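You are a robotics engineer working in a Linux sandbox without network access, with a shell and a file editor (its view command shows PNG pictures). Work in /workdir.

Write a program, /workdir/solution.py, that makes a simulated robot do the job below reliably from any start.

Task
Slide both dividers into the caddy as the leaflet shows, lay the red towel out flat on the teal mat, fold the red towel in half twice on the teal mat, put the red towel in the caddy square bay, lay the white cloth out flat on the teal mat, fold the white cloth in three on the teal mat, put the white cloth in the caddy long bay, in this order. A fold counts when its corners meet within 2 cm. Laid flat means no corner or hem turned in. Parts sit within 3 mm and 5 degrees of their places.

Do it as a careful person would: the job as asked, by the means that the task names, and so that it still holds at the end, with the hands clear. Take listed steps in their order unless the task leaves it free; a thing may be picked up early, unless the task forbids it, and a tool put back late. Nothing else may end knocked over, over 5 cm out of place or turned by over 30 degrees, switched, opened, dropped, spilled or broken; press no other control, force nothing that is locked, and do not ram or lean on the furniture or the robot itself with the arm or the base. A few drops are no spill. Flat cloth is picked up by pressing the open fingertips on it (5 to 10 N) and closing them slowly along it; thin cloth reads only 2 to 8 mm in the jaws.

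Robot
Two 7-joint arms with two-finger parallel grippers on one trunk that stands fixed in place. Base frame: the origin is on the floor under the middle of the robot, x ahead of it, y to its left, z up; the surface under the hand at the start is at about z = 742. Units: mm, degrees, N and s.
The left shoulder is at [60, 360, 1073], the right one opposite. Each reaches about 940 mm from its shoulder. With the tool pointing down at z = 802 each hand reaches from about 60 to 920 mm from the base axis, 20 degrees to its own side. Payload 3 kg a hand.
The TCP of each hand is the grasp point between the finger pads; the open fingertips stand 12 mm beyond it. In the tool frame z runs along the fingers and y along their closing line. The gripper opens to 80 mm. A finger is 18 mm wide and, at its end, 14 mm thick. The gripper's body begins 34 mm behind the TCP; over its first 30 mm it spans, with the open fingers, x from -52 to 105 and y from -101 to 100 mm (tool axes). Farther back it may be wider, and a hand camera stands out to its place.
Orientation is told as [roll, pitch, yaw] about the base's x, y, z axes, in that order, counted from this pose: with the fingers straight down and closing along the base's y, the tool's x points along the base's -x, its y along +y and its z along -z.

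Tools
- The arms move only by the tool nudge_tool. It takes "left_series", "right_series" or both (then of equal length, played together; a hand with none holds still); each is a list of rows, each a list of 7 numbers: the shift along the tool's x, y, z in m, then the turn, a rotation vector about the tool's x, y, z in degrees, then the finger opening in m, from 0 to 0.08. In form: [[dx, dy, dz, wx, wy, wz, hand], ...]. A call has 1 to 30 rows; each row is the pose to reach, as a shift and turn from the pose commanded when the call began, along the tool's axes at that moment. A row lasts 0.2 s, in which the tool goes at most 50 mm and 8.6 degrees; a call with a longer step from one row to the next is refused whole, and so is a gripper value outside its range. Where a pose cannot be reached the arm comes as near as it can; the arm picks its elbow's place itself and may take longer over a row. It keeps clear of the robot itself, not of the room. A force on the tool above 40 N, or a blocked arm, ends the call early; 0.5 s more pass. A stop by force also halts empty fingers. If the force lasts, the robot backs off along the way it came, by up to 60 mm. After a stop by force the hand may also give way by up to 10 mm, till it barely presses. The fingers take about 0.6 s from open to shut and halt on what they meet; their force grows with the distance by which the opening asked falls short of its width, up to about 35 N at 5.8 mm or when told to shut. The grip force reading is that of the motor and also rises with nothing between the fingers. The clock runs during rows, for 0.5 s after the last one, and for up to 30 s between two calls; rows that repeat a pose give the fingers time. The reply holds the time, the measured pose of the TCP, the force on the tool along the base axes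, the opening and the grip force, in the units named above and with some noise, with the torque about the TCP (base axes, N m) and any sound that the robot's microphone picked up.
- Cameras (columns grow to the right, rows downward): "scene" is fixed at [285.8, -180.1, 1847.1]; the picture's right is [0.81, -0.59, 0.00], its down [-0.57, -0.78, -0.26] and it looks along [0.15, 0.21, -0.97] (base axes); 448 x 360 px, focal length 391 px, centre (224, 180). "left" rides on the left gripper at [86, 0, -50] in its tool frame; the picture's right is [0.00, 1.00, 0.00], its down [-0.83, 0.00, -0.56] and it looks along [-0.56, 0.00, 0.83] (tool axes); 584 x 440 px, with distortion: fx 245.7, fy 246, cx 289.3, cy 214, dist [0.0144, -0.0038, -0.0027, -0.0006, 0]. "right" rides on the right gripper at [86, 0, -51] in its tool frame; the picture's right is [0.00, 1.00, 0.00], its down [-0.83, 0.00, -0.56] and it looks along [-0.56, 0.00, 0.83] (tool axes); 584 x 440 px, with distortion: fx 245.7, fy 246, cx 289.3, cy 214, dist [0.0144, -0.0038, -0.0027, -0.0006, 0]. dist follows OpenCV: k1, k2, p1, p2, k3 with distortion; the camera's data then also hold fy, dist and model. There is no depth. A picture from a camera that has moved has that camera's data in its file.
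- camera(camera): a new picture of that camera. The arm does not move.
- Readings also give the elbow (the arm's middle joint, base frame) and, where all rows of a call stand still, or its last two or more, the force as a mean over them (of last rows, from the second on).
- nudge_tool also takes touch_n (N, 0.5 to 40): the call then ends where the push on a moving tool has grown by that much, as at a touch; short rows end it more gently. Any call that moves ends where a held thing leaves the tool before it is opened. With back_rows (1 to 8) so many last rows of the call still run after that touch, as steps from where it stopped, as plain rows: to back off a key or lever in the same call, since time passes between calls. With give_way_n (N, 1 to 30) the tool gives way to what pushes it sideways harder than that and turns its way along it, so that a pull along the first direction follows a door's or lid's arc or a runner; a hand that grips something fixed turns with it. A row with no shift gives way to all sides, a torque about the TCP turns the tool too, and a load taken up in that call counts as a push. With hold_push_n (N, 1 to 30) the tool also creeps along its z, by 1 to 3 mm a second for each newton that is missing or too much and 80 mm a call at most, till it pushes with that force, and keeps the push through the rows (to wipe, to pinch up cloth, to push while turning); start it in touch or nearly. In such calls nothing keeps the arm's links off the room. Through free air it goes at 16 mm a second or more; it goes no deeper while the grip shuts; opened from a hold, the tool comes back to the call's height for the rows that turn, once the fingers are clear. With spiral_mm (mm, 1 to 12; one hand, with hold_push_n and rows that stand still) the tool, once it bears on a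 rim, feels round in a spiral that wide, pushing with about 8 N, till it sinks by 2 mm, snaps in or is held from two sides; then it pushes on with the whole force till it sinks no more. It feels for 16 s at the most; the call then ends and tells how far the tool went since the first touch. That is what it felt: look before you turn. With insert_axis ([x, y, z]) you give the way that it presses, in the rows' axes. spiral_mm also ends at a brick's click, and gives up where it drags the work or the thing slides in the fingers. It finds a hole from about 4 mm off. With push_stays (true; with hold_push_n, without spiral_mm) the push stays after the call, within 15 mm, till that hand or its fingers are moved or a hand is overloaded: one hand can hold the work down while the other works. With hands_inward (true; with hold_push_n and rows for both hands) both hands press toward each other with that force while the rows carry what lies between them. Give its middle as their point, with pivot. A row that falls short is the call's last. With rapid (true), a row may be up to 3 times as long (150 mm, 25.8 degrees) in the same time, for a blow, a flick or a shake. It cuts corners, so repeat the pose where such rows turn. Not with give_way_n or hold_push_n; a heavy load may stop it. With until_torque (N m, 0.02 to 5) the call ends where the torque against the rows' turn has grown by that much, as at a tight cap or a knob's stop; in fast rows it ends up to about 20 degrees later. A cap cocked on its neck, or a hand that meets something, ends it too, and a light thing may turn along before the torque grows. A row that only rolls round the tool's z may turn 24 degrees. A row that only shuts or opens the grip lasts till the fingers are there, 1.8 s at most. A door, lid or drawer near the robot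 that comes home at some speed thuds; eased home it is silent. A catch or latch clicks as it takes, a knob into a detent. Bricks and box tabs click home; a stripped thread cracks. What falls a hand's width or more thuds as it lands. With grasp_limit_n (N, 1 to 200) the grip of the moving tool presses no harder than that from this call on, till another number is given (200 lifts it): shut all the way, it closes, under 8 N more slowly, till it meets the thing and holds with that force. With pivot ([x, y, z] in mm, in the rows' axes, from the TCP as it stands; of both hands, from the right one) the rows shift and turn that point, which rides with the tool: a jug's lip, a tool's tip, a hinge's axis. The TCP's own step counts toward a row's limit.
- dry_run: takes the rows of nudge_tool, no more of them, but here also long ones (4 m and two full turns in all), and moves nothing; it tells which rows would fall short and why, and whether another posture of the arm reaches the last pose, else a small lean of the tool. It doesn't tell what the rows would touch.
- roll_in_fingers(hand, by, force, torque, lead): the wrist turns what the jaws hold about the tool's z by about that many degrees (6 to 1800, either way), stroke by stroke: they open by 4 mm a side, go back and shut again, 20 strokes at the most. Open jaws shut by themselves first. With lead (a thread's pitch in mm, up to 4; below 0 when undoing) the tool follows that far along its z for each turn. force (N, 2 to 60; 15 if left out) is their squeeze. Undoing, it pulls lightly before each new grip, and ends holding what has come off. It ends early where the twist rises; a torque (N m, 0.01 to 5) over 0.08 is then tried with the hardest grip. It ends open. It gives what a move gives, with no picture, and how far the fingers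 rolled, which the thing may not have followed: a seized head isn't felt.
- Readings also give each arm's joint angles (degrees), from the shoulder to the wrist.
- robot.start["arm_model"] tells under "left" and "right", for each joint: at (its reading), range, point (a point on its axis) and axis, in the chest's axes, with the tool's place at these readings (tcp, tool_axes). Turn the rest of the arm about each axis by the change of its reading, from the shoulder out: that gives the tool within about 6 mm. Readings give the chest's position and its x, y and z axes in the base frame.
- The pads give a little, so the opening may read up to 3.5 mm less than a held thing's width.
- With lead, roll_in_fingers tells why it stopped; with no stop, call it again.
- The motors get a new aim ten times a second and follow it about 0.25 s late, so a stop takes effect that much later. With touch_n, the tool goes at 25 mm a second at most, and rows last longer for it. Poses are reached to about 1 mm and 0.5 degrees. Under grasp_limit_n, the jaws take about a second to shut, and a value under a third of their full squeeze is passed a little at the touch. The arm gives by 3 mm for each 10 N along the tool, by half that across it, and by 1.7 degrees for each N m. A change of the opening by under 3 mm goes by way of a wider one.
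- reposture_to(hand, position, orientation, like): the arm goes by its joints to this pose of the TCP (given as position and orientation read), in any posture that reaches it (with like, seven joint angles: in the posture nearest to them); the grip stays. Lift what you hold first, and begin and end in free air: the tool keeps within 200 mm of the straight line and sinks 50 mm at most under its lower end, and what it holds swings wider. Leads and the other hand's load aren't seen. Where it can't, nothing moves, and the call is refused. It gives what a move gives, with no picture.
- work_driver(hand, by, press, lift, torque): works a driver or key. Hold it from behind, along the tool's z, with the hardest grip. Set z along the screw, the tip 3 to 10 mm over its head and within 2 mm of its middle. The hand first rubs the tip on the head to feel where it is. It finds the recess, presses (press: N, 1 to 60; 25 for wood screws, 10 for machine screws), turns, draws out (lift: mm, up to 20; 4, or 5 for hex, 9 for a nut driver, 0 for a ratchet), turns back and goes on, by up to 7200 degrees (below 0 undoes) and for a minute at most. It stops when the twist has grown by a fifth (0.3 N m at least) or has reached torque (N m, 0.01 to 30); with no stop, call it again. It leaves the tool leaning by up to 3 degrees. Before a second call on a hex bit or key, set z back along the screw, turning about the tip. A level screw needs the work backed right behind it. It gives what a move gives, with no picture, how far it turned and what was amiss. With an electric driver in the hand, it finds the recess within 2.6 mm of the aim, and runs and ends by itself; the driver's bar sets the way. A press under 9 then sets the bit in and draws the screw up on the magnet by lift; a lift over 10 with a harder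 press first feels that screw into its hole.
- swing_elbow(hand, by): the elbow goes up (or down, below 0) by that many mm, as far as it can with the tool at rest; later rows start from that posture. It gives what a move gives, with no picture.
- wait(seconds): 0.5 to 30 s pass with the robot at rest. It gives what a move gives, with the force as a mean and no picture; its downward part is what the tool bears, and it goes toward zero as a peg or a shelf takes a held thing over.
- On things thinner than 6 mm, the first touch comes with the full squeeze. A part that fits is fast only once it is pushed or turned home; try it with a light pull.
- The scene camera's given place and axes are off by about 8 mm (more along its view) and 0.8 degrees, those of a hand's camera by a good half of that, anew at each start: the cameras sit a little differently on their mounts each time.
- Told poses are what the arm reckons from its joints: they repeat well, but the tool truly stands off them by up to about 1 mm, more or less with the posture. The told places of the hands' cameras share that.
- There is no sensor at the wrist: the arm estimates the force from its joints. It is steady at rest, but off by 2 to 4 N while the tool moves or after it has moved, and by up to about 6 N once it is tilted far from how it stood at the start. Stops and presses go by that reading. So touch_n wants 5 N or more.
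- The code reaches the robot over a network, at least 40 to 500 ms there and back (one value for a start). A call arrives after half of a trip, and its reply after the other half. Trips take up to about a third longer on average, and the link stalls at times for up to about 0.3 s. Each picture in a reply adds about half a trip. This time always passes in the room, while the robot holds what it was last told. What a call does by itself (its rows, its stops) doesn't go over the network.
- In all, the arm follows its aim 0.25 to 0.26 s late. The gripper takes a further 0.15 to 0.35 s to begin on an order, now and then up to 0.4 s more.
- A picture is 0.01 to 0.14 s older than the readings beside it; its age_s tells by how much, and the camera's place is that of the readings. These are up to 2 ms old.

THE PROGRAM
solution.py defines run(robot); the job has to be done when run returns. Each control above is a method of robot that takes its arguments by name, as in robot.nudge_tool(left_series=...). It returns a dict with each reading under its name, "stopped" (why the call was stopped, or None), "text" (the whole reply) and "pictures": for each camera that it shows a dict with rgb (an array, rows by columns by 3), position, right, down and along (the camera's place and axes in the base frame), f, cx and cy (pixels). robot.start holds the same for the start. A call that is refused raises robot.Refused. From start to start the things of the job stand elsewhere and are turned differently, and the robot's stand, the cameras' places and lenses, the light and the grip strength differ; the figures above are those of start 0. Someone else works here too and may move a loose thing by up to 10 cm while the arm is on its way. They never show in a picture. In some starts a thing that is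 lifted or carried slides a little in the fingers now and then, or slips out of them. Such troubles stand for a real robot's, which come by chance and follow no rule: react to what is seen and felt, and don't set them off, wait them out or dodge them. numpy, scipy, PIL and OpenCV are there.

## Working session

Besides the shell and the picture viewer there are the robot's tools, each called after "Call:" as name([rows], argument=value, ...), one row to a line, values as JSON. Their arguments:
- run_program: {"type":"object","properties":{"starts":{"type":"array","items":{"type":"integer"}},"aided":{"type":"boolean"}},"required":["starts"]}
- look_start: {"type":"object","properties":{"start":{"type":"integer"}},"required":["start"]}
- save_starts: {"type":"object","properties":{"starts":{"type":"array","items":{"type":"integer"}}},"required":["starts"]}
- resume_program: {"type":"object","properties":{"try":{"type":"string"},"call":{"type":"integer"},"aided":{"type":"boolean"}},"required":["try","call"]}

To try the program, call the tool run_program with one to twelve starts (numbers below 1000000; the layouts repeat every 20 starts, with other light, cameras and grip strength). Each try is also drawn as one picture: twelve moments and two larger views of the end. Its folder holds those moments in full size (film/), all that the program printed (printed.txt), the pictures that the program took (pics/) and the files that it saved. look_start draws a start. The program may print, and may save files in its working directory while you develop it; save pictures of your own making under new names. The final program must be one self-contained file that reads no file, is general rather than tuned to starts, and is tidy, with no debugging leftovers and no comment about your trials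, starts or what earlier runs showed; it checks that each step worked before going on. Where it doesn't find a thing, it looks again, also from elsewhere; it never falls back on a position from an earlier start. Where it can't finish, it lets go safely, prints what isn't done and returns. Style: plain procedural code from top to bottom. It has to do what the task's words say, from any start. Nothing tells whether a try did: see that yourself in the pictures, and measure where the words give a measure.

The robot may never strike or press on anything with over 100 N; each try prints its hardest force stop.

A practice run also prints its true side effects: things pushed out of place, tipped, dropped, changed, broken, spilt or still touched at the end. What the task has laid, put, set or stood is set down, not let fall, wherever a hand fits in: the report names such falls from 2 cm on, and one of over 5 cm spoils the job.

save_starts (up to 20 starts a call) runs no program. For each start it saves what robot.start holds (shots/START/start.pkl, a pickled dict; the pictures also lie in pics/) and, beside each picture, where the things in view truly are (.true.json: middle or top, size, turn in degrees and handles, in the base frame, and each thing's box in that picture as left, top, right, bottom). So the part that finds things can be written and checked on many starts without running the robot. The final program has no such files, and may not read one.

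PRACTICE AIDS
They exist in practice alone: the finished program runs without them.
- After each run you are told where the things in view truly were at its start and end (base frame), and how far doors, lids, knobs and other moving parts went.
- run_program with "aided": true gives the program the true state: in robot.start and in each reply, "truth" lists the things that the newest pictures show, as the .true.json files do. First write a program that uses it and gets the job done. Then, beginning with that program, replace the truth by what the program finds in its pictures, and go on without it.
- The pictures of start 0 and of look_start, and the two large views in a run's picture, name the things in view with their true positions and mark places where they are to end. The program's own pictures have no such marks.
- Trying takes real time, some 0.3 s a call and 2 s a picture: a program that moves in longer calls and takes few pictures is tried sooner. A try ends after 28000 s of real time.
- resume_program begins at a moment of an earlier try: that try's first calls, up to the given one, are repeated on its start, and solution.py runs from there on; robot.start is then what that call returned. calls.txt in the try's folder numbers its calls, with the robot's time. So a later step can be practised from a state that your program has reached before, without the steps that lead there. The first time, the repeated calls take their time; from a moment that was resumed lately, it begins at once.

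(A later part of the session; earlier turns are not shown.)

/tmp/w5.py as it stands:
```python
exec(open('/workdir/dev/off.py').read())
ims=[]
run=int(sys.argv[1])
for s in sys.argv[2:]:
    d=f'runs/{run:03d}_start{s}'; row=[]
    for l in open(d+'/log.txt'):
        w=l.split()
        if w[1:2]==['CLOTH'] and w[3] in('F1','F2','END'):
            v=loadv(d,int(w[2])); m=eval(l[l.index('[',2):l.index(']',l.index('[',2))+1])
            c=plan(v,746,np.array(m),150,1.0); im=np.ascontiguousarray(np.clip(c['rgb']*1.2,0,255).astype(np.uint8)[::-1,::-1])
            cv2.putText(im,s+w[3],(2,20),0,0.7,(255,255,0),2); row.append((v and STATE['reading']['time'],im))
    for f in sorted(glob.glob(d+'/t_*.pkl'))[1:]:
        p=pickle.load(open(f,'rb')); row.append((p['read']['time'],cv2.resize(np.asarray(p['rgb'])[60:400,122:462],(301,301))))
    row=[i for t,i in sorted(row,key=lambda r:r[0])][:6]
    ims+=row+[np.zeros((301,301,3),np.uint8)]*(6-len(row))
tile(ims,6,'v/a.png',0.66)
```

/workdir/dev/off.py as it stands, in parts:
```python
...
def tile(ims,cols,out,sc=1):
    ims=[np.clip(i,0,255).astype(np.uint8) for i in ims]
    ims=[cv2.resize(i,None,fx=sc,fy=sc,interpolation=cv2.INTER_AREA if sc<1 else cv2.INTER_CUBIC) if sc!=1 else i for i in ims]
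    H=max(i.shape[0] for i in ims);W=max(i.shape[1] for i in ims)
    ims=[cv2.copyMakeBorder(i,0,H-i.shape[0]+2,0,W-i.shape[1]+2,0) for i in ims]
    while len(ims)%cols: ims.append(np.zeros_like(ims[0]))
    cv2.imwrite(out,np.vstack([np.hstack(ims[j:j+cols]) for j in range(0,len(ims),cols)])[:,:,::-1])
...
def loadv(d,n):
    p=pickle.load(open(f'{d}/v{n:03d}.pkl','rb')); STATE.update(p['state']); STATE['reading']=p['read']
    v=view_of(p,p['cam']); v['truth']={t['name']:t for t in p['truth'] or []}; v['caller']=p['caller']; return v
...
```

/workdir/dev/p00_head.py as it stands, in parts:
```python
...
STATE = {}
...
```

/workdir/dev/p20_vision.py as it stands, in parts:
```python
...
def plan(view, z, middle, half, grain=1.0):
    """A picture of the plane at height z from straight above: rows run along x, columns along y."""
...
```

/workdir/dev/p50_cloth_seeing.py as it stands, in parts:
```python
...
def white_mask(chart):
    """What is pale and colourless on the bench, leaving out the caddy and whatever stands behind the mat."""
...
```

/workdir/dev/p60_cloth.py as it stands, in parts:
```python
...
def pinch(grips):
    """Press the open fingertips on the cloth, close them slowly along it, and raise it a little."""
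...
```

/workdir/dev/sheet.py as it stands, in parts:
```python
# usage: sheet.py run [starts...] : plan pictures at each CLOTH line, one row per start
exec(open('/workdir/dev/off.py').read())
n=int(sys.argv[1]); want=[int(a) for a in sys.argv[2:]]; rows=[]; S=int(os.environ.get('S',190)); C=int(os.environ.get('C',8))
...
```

View /workdir/v/a.png

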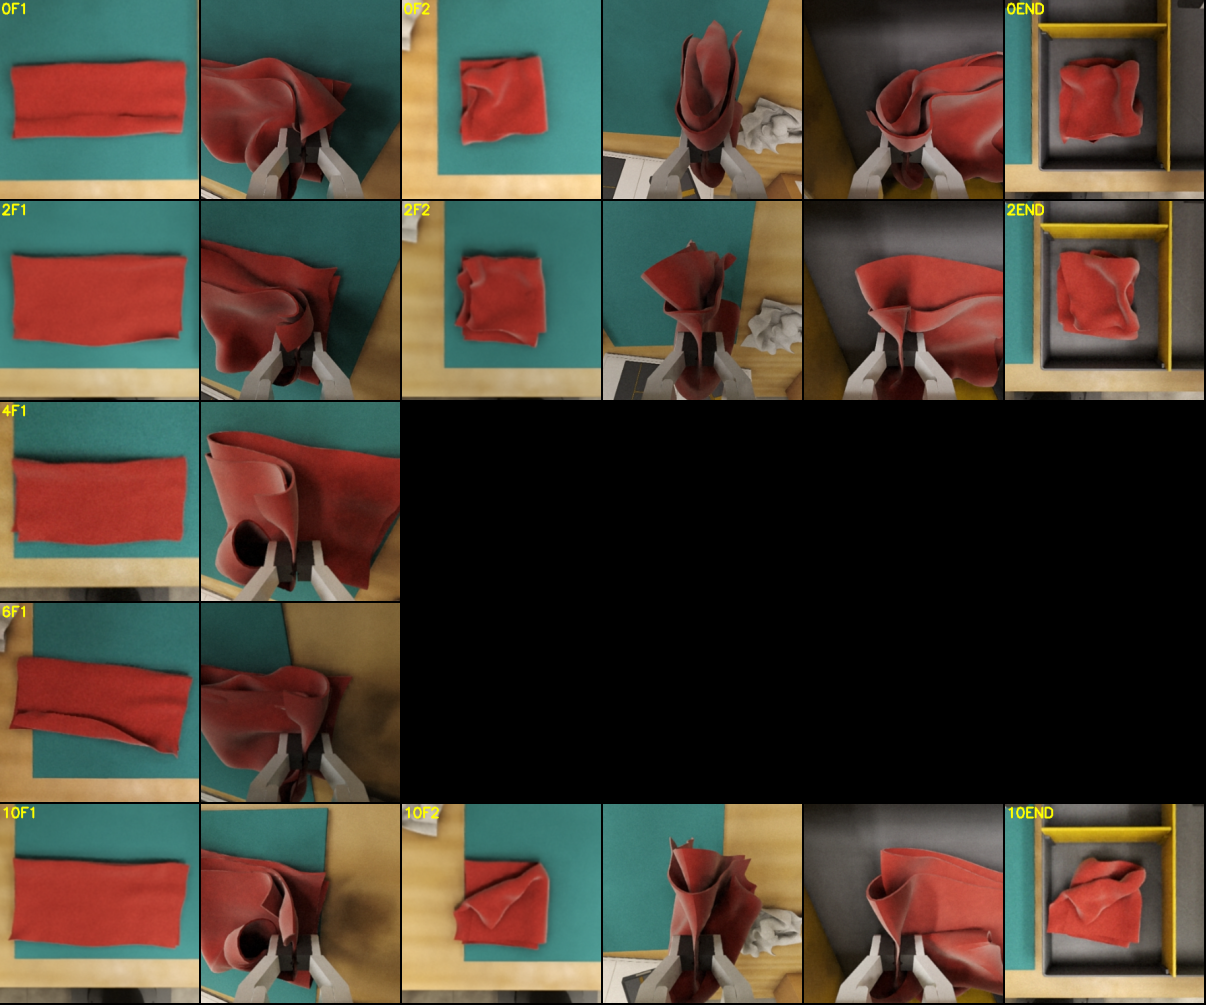

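```bash
cd /workdir; for s in 3 5 7 11 13 9 15; do echo == $s; grep -E "raised|open|STOP|NOT THERE|TROUBLE|JOLT|LAY|FETCH|gap [0-9.]*$" runs/023_start$s/log.txt | grep -v "red towel \[" | grep -v "as much as was asked"| sed -e 's/white cloth//; s/^\[\([0-9]*\)|[0-9]*\]/\1/' | cut -c1-110 | awk 'NR>4'; done; python3 /tmp/w5.py 23 5 7 11 13
```

```text
== 3
138   [[424, 379, 741], [449, 225, 741], [589, 200, 743], [528, 380, 741]] open 39.0 top 781.0
138 FETCH [527.8, 295.5] [-43.1, 12.8] left
158 raised 2.9 face
167   [[359, 367, 741], [440, 232, 741], [570, 234, 741], [489, 383, 741]] open 38.0 top 780.0
167 LAY [462.2, 349.1] [531.1, 231.4] 28.4 5.1 True
186 raised 2.3 edge
201 raised 2.2 edge
208 gap 212.2
239   [[388, 195, 743], [389, -59, 743], [638, -66, 744], [634, 182, 743]] open 97.0 top 758.0
277   [[401, 204, 742], [392, -52, 743], [649, -61, 743], [633, 182, 743]] open 97.0 top 759.0
293 raised 2.3 2.2 edge
306   [[404, 205, 741], [392, -51, 743], [496, -61, 754], [511, 185, 747]] open 61.0 top 759.0
316 STOP stopped in row 5 (left hand): the arm was blocked (hand on the other arm); the commanded pose is now 
== 5
147   [[436, 381, 741], [449, 223, 741], [592, 206, 741], [534, 379, 741]] open 38.0 top 787.0
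147 LAY [507.8, 351.1] [555.3, 214.9] 18.7 1.5 True
168 raised 2.0 edge
184 raised 2.0 edge
191 gap 203.5
213   [[392, 194, 743], [392, -63, 743], [646, -62, 755], [642, 176, 748]] open 95.0 top 758.0
240   [[408, 169, 743], [422, -84, 743], [649, -73, 743], [661, 172, 746]] open 95.0 top 758.0
259 raised 2.0 2.2 edge
274   [[409, 168, 743], [423, -85, 743], [539, -75, 748], [524, 167, 746]] open 52.0 top 773.0
287 JOLT l: [429.6, 149.2, 755.4] [1.8, 0.1, -90.6] F[0.9, 2.4, 3.1] w16.0 g0.5 r: [443.4, -67.6, 755.4] [-1.9
289 JOLT l: [436.5, 149.4, 756.3] [2.3, -0.2, -91.3] F[1.0, -1.3, 0.7] w4.0 g0.0 r: [449.8, -67.6, 755.7] [-2.
295 raised 0.0 2.0 edge
== 7
143 FETCH [633.7, 293.8] [-143.8, -18.9] left
163 raised 2.9 face
177   [[547, 356, 748], [423, 239, 742], [586, 207, 741], [556, 370, 752]] open 36.0 top 789.0
177 LAY [522.2, 347.1] [545.6, 219.8] 9.9 4.7 True
201 raised 2.0 edge
221 raised 2.0 edge
230 gap 207.0
253   [[391, 187, 743], [389, -65, 743], [644, -69, 750], [635, 180, 743]] open 95.0 top 758.0
283   [[408, 175, 743], [412, -78, 743], [643, -74, 743], [635, 174, 743]] open 94.0 top 757.0
304 raised 2.0 2.0 edge
319   [[410, 177, 743], [416, -80, 743], [512, -75, 758], [517, 170, 745]] open 58.0 top 762.0
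333 JOLT l: [429.4, 160.8, 755.5] [2.4, 0.0, -90.9] F[0.2, -1.6, -0.4] w25.2 g0.4 r: [433.9, -62.4, 755.2] [-1
336 JOLT l: [438.2, 160.5, 755.4] [2.3, 0.2, -91.1] F[-6.6, -1.7, 12.5] w11.9 g0.0 r: [438.5, -61.3, 755.4] [-
339 JOLT l: [447.0, 161.5, 755.8] [2.3, 0.1, -90.9] F[0.6, -0.7, 1.7] w2.3 g14.6 r: [451.6, -62.6, 755.5] [-2.
341 JOLT l: [449.6, 160.7, 756.8] [2.3, 0.1, -90.9] F[0.7, -0.6, 0.9] w2.3 g14.2 r: [451.2, -62.5, 755.5] [-2.
347 raised 2.3 2.0 edge
370   [[549, 175, 762], [549, -79, 762], [511, -74, 754], [533, 169, 745]] open 32.0 top 762.0
393 raised 3.2 edge
398   [[542, 11, 1076], [553, -17, 829], [520, 2, 825], [534, 26, 1062]] open 6.0 top 1076.0
420   [[406, -360, 785], [634, -357, 771], [636, -391, 758], [394, -369, 762]] open 31.0 top 785.0
== 11
144 raised 2.0 face
157   [[463, 388, 741], [426, 225, 741], [589, 201, 741], [549, 377, 741]] open 40.0 top 785.0
157 LAY [520.8, 351.4] [554.7, 211.0] 13.2 2.1 True
178 raised 2.0 edge
194 raised 2.3 edge
207 gap 211.1
231   [[394, 188, 743], [392, -66, 743], [643, -66, 750], [643, 168, 753]] open 93.0 top 763.0
263   [[404, 170, 743], [421, -82, 743], [653, -66, 743], [658, 179, 749]] open 95.0 top 759.0
282 raised 2.3 2.0 edge
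296   [[404, 170, 743], [422, -82, 743], [518, -71, 755], [519, 154, 768]] open 63.0 top 768.0
311 JOLT l: [432.6, 152.2, 756.3] [2.6, -0.2, -88.7] F[0.4, 0.1, 2.6] w1.7 g13.6 r: [449.3, -64.8, 758.5] [-2.
317 raised 1.7 1.7 edge
335   [[561, 168, 758], [555, -75, 766], [519, -72, 757], [537, 162, 756]] open 32.0 top 766.0
356 raised 2.6 edge
361   [[555, 9, 1078], [563, -27, 844], [541, -16, 833], [542, 24, 1051]] open 8.0 top 1078.0
382   [[403, -349, 784], [619, -369, 774], [614, -360, 747], [390, -367, 760]] open 29.0 top 784.0
== 13
131 raised 3.0 face
142   [[418, 378, 741], [448, 224, 741], [594, 201, 741], [531, 383, 741]] open 41.0 top 787.0
142 LAY [501.9, 354.2] [557.7, 208.8] 19.4 3.0 True
160 raised 2.1 edge
175 raised 2.3 edge
182 gap 213.8
202   [[386, 185, 743], [395, -71, 743], [646, -66, 744], [637, 180, 743]] open 95.0 top 759.0
228   [[407, 186, 743], [416, -69, 743], [645, -64, 743], [640, 185, 743]] open 96.0 top 754.0
243 raised 2.3 2.1 edge
256   [[409, 188, 743], [417, -69, 743], [528, -61, 765], [507, 178, 759]] open 58.0 top 765.0
267 JOLT l: [423.3, 169.2, 755.8] [2.3, 0.1, -91.0] F[0.7, 1.9, 1.7] w36.8 g0.3 r: [430.4, -52.7, 755.3] [-1.4
271 JOLT l: [439.7, 169.4, 755.4] [2.4, -0.1, -91.2] F[0.3, 1.4, 0.5] w1.8 g25.8 r: [448.0, -53.1, 755.9] [-2.
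273 JOLT l: [444.6, 169.7, 755.5] [2.4, -0.2, -91.2] F[0.5, 1.4, 1.1] w2.1 g19.7 r: [452.5, -52.4, 755.9] [-2.
280 raised 2.1 0.2 edge
== 9
139   [[508, 387, 747], [445, 229, 741], [588, 201, 741], [511, 383, 745]] open 36.0 top 798.0
139 LAY [486.2, 353.4] [551.1, 212.0] 22.9 11.2 True
158 raised 2.3 edge
174 raised 1.8 edge
182 gap 223.8
202   [[374, 139, 743], [414, -76, 743], [635, -75, 754], [627, 164, 746]] open 85.0 top 771.0
202 LAY [592.3, 144.1] [598.6, -52.3] 2.2 4.5 True
219 raised 1.8 2.1 edge
225 gap 200.8
== 15
150   [[441, 389, 741], [467, 218, 741], [615, 250, 741], [552, 374, 741]] open 40.0 top 779.0
150 FETCH [529.9, 282.6] [-31.1, -16.1] left
173 raised 2.2 face
184   [[438, 385, 741], [460, 216, 741], [589, 267, 741], [535, 346, 741]] open 33.0 top 781.0
184 FETCH [476.6, 277.9] [-34.5, -42.8] left
205 raised 2.9 face
215   [[368, 343, 741], [452, 219, 740], [534, 279, 741], [488, 305, 741]] open 30.0 top 778.0
215 LAY [382.1, 304.4] [509.0, 214.4] 52.6 9.7 True
236 raised 2.6 edge
249 JOLT l: [383.0, 304.7, 754.5] [-2.7, -0.2, -37.4] F[0.7, 0.9, 2.5] w1.9 g11.4 stopped in row 20 (left hand
251 JOLT l: [383.6, 304.5, 753.5] [-2.2, -0.1, -37.4] F[-0.7, -0.3, 6.5] w1.9 g11.1 stopped in row 4 (left han
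256 raised 1.9 edge
264 gap 235.1
285   [[616, 212, 752], [481, 20, 743], [640, -66, 743], [526, -9, 743]] open 48.0 top 778.0
285 FETCH [581.4, 3.0] [30.6, 45.7] left
301 raised 1.9 face
312 NOT THERE l: [705.4, 82.1, 1021.6] [0.0, 23.9, 0.0] F[0.6, 2.8, -1.2] w79.7 g0.2 r: [399.9, -469.2, 983.4]
```

View /workdir/v/a.png

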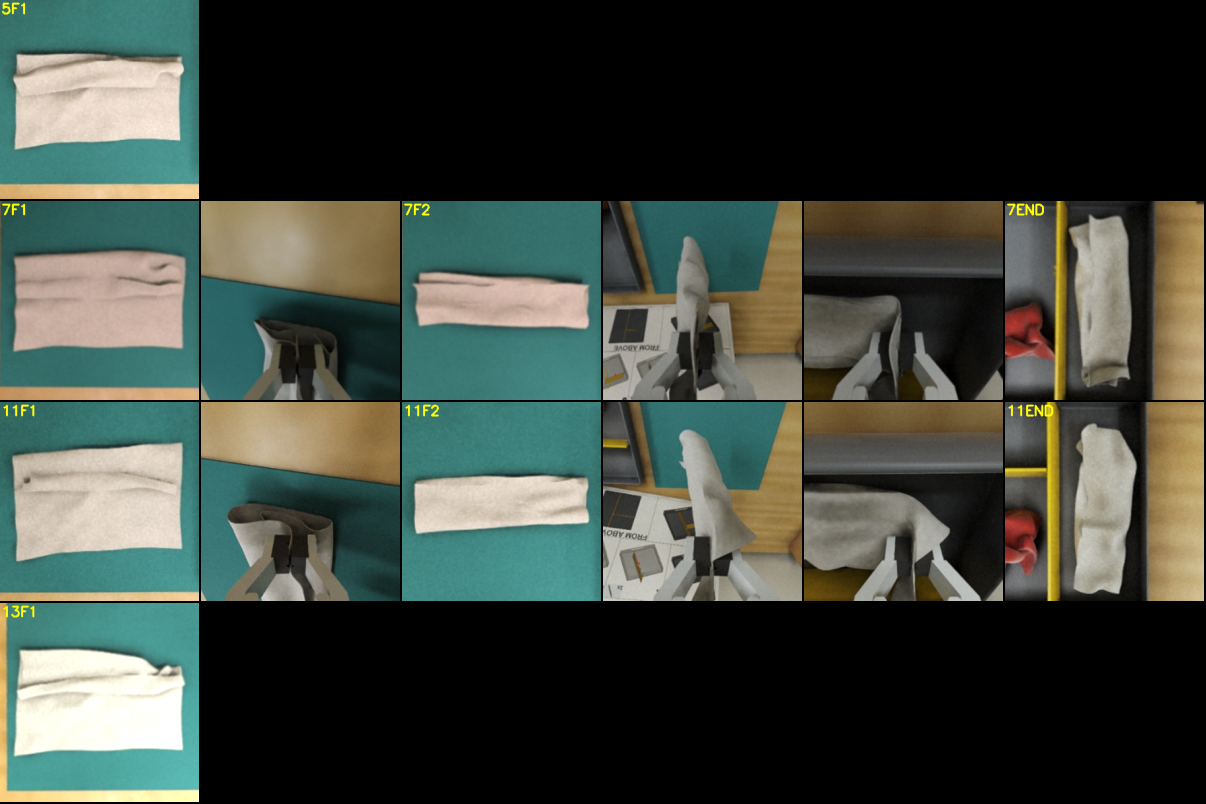

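```bash
cd /workdir
grep -n "def fold\|def crease" -A32 dev/old_p60_c.txt | sed -n 1,60p; for d in runs/016_start*; do grep -E " open (4[5-9]|5[0-9])\.0" $d/log.txt | grep red | tail -1 | cut -c1-140; done; grep -E "open|pinched|raised" runs/016_start4/log.txt | tail -8 | cut -c1-220
```

```text
299:def crease_spots(box, ahead):
300-    """Where the hands pinch a square cloth at its two sides, this far ahead of its middle."""
301-    turn = wrapped(box["angle"], 0, 90)
302-    middle = box["middle"] + ahead * towards(turn)
303-    return {hand: (middle + SIDE[hand] * (CLOTH_SIDE / 2 - 18) * across(towards(turn)), turn - 90 * SIDE[hand]) for hand in HANDS}, turn
304-
305-
306:def fold_in_half(box):
307-    """Lift the cloth along its middle until both halves hang, and trail it back onto the mat."""
308-    spots, turn = crease_spots(box, 0)
309-    pinch(spots, TUNE["wide"])
310-    way = towards(mat_heading())
311-    gap, end = hands_gap() + 2, work_place() + 70 * way
312-    carry(together(side_by_side(box["middle"], gap, 70, turn), side_by_side(end - 175 * way, gap, 135, mat_heading())))
313-    carry(together(*[side_by_side(end + ahead * way, gap, height, mat_heading()) for ahead, height in ((-165, 130), (-20, 16), (0, 6))]),
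314-          step=18.0, rest=1)
315-    release(HANDS)
316-    return end - 50 * way
317-
318-
319:def fold_across(box):
320-    """Fold the doubled cloth again, lifting it by its middle with one hand."""
321-    along = towards(wrapped(box["angle"], 90, 180))
322-    stand_aside("left")
323-    pinch({"right": (box["middle"], easy_yaw("right", along))}, TUNE["wide"] + 10)
324-    way, end = -across(towards(mat_heading())), on_mat(0, -40)
325-    carry({"right": [(over_mat(box["middle"], 80),), (over_mat(end - 175 * way, 140), turned(easy_yaw("right", way)))]})
326-    shot("scene", "hang%d" % STATE["reading"]["time"])  #D
327-    carry({"right": [(over_mat(end + ahead * way, height),) for ahead, height in ((-165, 135), (-20, 20), (0, 9))]}, step=18.0, rest=1)
328-    release(["right"])
329-    return end - 50 * way
330-
331-
332:def fold_in_three(box):
333-    """Pinch the cloth a third of the way in and draw that crease over to the opposite hem."""
334-    spots, turn = crease_spots(box, CLOTH_SIDE / 6)
335-    pinch(spots, TUNE["wide"])
336-    gap, way = hands_gap() + 2, -towards(turn)
337-    end = box["middle"] + (CLOTH_SIDE / 2 - 20) * way
338-    carry(together(*[side_by_side(end + ahead * way, gap, height, turn) for ahead, height in ((-130, 30), (-75, 42), (-25, 24), (0, 7))]),
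339-          step=16.0, rest=1)
340-    release(HANDS)
341-    return end - 30 * way
[423|917]  red towel [[475, 189, 753], [481, -70, 744], [478, -69, 743], [484, 187, 743]] open 53.0 top 755.0
[363|807]  red towel [[417, 190, 750], [396, -64, 743], [654, -77, 743], [656, 174, 743]] open 97.0 top 759.0
[385|836]  red towel [[412, 193, 749], [389, -65, 743], [647, -81, 743], [659, 172, 743]] open 99.0 top 758.0
[404|870] pinched l: [538.9, 158.4, 757.3] [0.3, 7.8, -94.3] F[1.3, -0.6, 8.8] w2.5 g26.7 r: [521.9, -54.7, 756.9] [0.1, 6.7, 85.6] F[-0.5, -0.2, 9.1] w2.5 g27.2 
[406|879] raised 2.5 2.5
[423|917]  red towel [[475, 189, 753], [481, -70, 744], [478, -69, 743], [484, 187, 743]] open 53.0 top 755.0
[446|966] pinched r: [538.9, 59.2, 757.4] [0.1, 6.6, 0.8] F[-0.8, 0.7, 9.4] w4.5 g4.7 
[448|972] raised 2.0
[465|1012]  red towel [[466, 110, 770], [481, 115, 743], [566, 78, 743], [527, 153, 745]] open 31.0 top 787.0
```

```bash
cd /workdir; cat > /tmp/w6.py <<'E'
exec(open('/workdir/dev/off.py').read())
ims=[]
for a in sys.argv[1:]:
    r,s,n=map(int,a.split(':'))
    v=loadv(f'runs/{r:03d}_start{s}',n)
    c=plan(v,744,v['place'],380); m=white_mask(c)&c['seen']
    im=np.clip(c['rgb'],0,255).astype(np.uint8).copy()
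    e=m^ndimage.binary_erosion(m,iterations=3); im[e]=(0,0,255); im[~c['seen']]//=3
    im=np.ascontiguousarray(im[::-1,::-1]); cv2.putText(im,a,(2,40),0,1.5,(0,255,0),3); ims.append(im)
    print(a,v['place'],STATE['balance']['left'])
tile(ims,4,'v/a.png',0.38)
E
grep look runs/023_start3/log.txt | awk '{printf "%s ",$3}'; grep look runs/023_start9/log.txt | tail -5;  python3 /tmp/w6.py 23:3:11 23:3:12 23:3:23 23:9:10 23:9:11 23:9:12 23:13:9 23:15:13
```

```text
1 2 3 4 5 6 7 8 9 10 11 12 13 14 15 16 17 18 19 20 21 22 23 [248|554] look 11 left look_down see_cloth
[250|556] look 12 left look_down see_cloth
[252|560] look 13 left look_down see_cloth
[255|563] look 14 left look_down see_cloth
[257|566] look 15 left look_down see_cloth
23:3:11 [ 517.64   56.95 1097.78] [1.12 1.   0.89]
23:3:12 [ 500.07  264.17 1098.48] [1.12 1.   0.89]
23:3:23 [ 480.85   57.26 1097.58] [1.12 1.   0.89]
23:9:10 [ 514.94   57.6  1102.13] [1.   1.   1.07]
23:9:11 [ 494.94  251.6  1102.63] [1.   1.   1.07]
23:9:12 [ 495.32   90.39 1101.94] [1.   1.   1.07]
23:13:9 [ 515.13   49.26 1098.63] [0.95 1.   0.97]
23:15:13 [ 517.45   56.63 1100.99] [0.99 1.   1.03]
```

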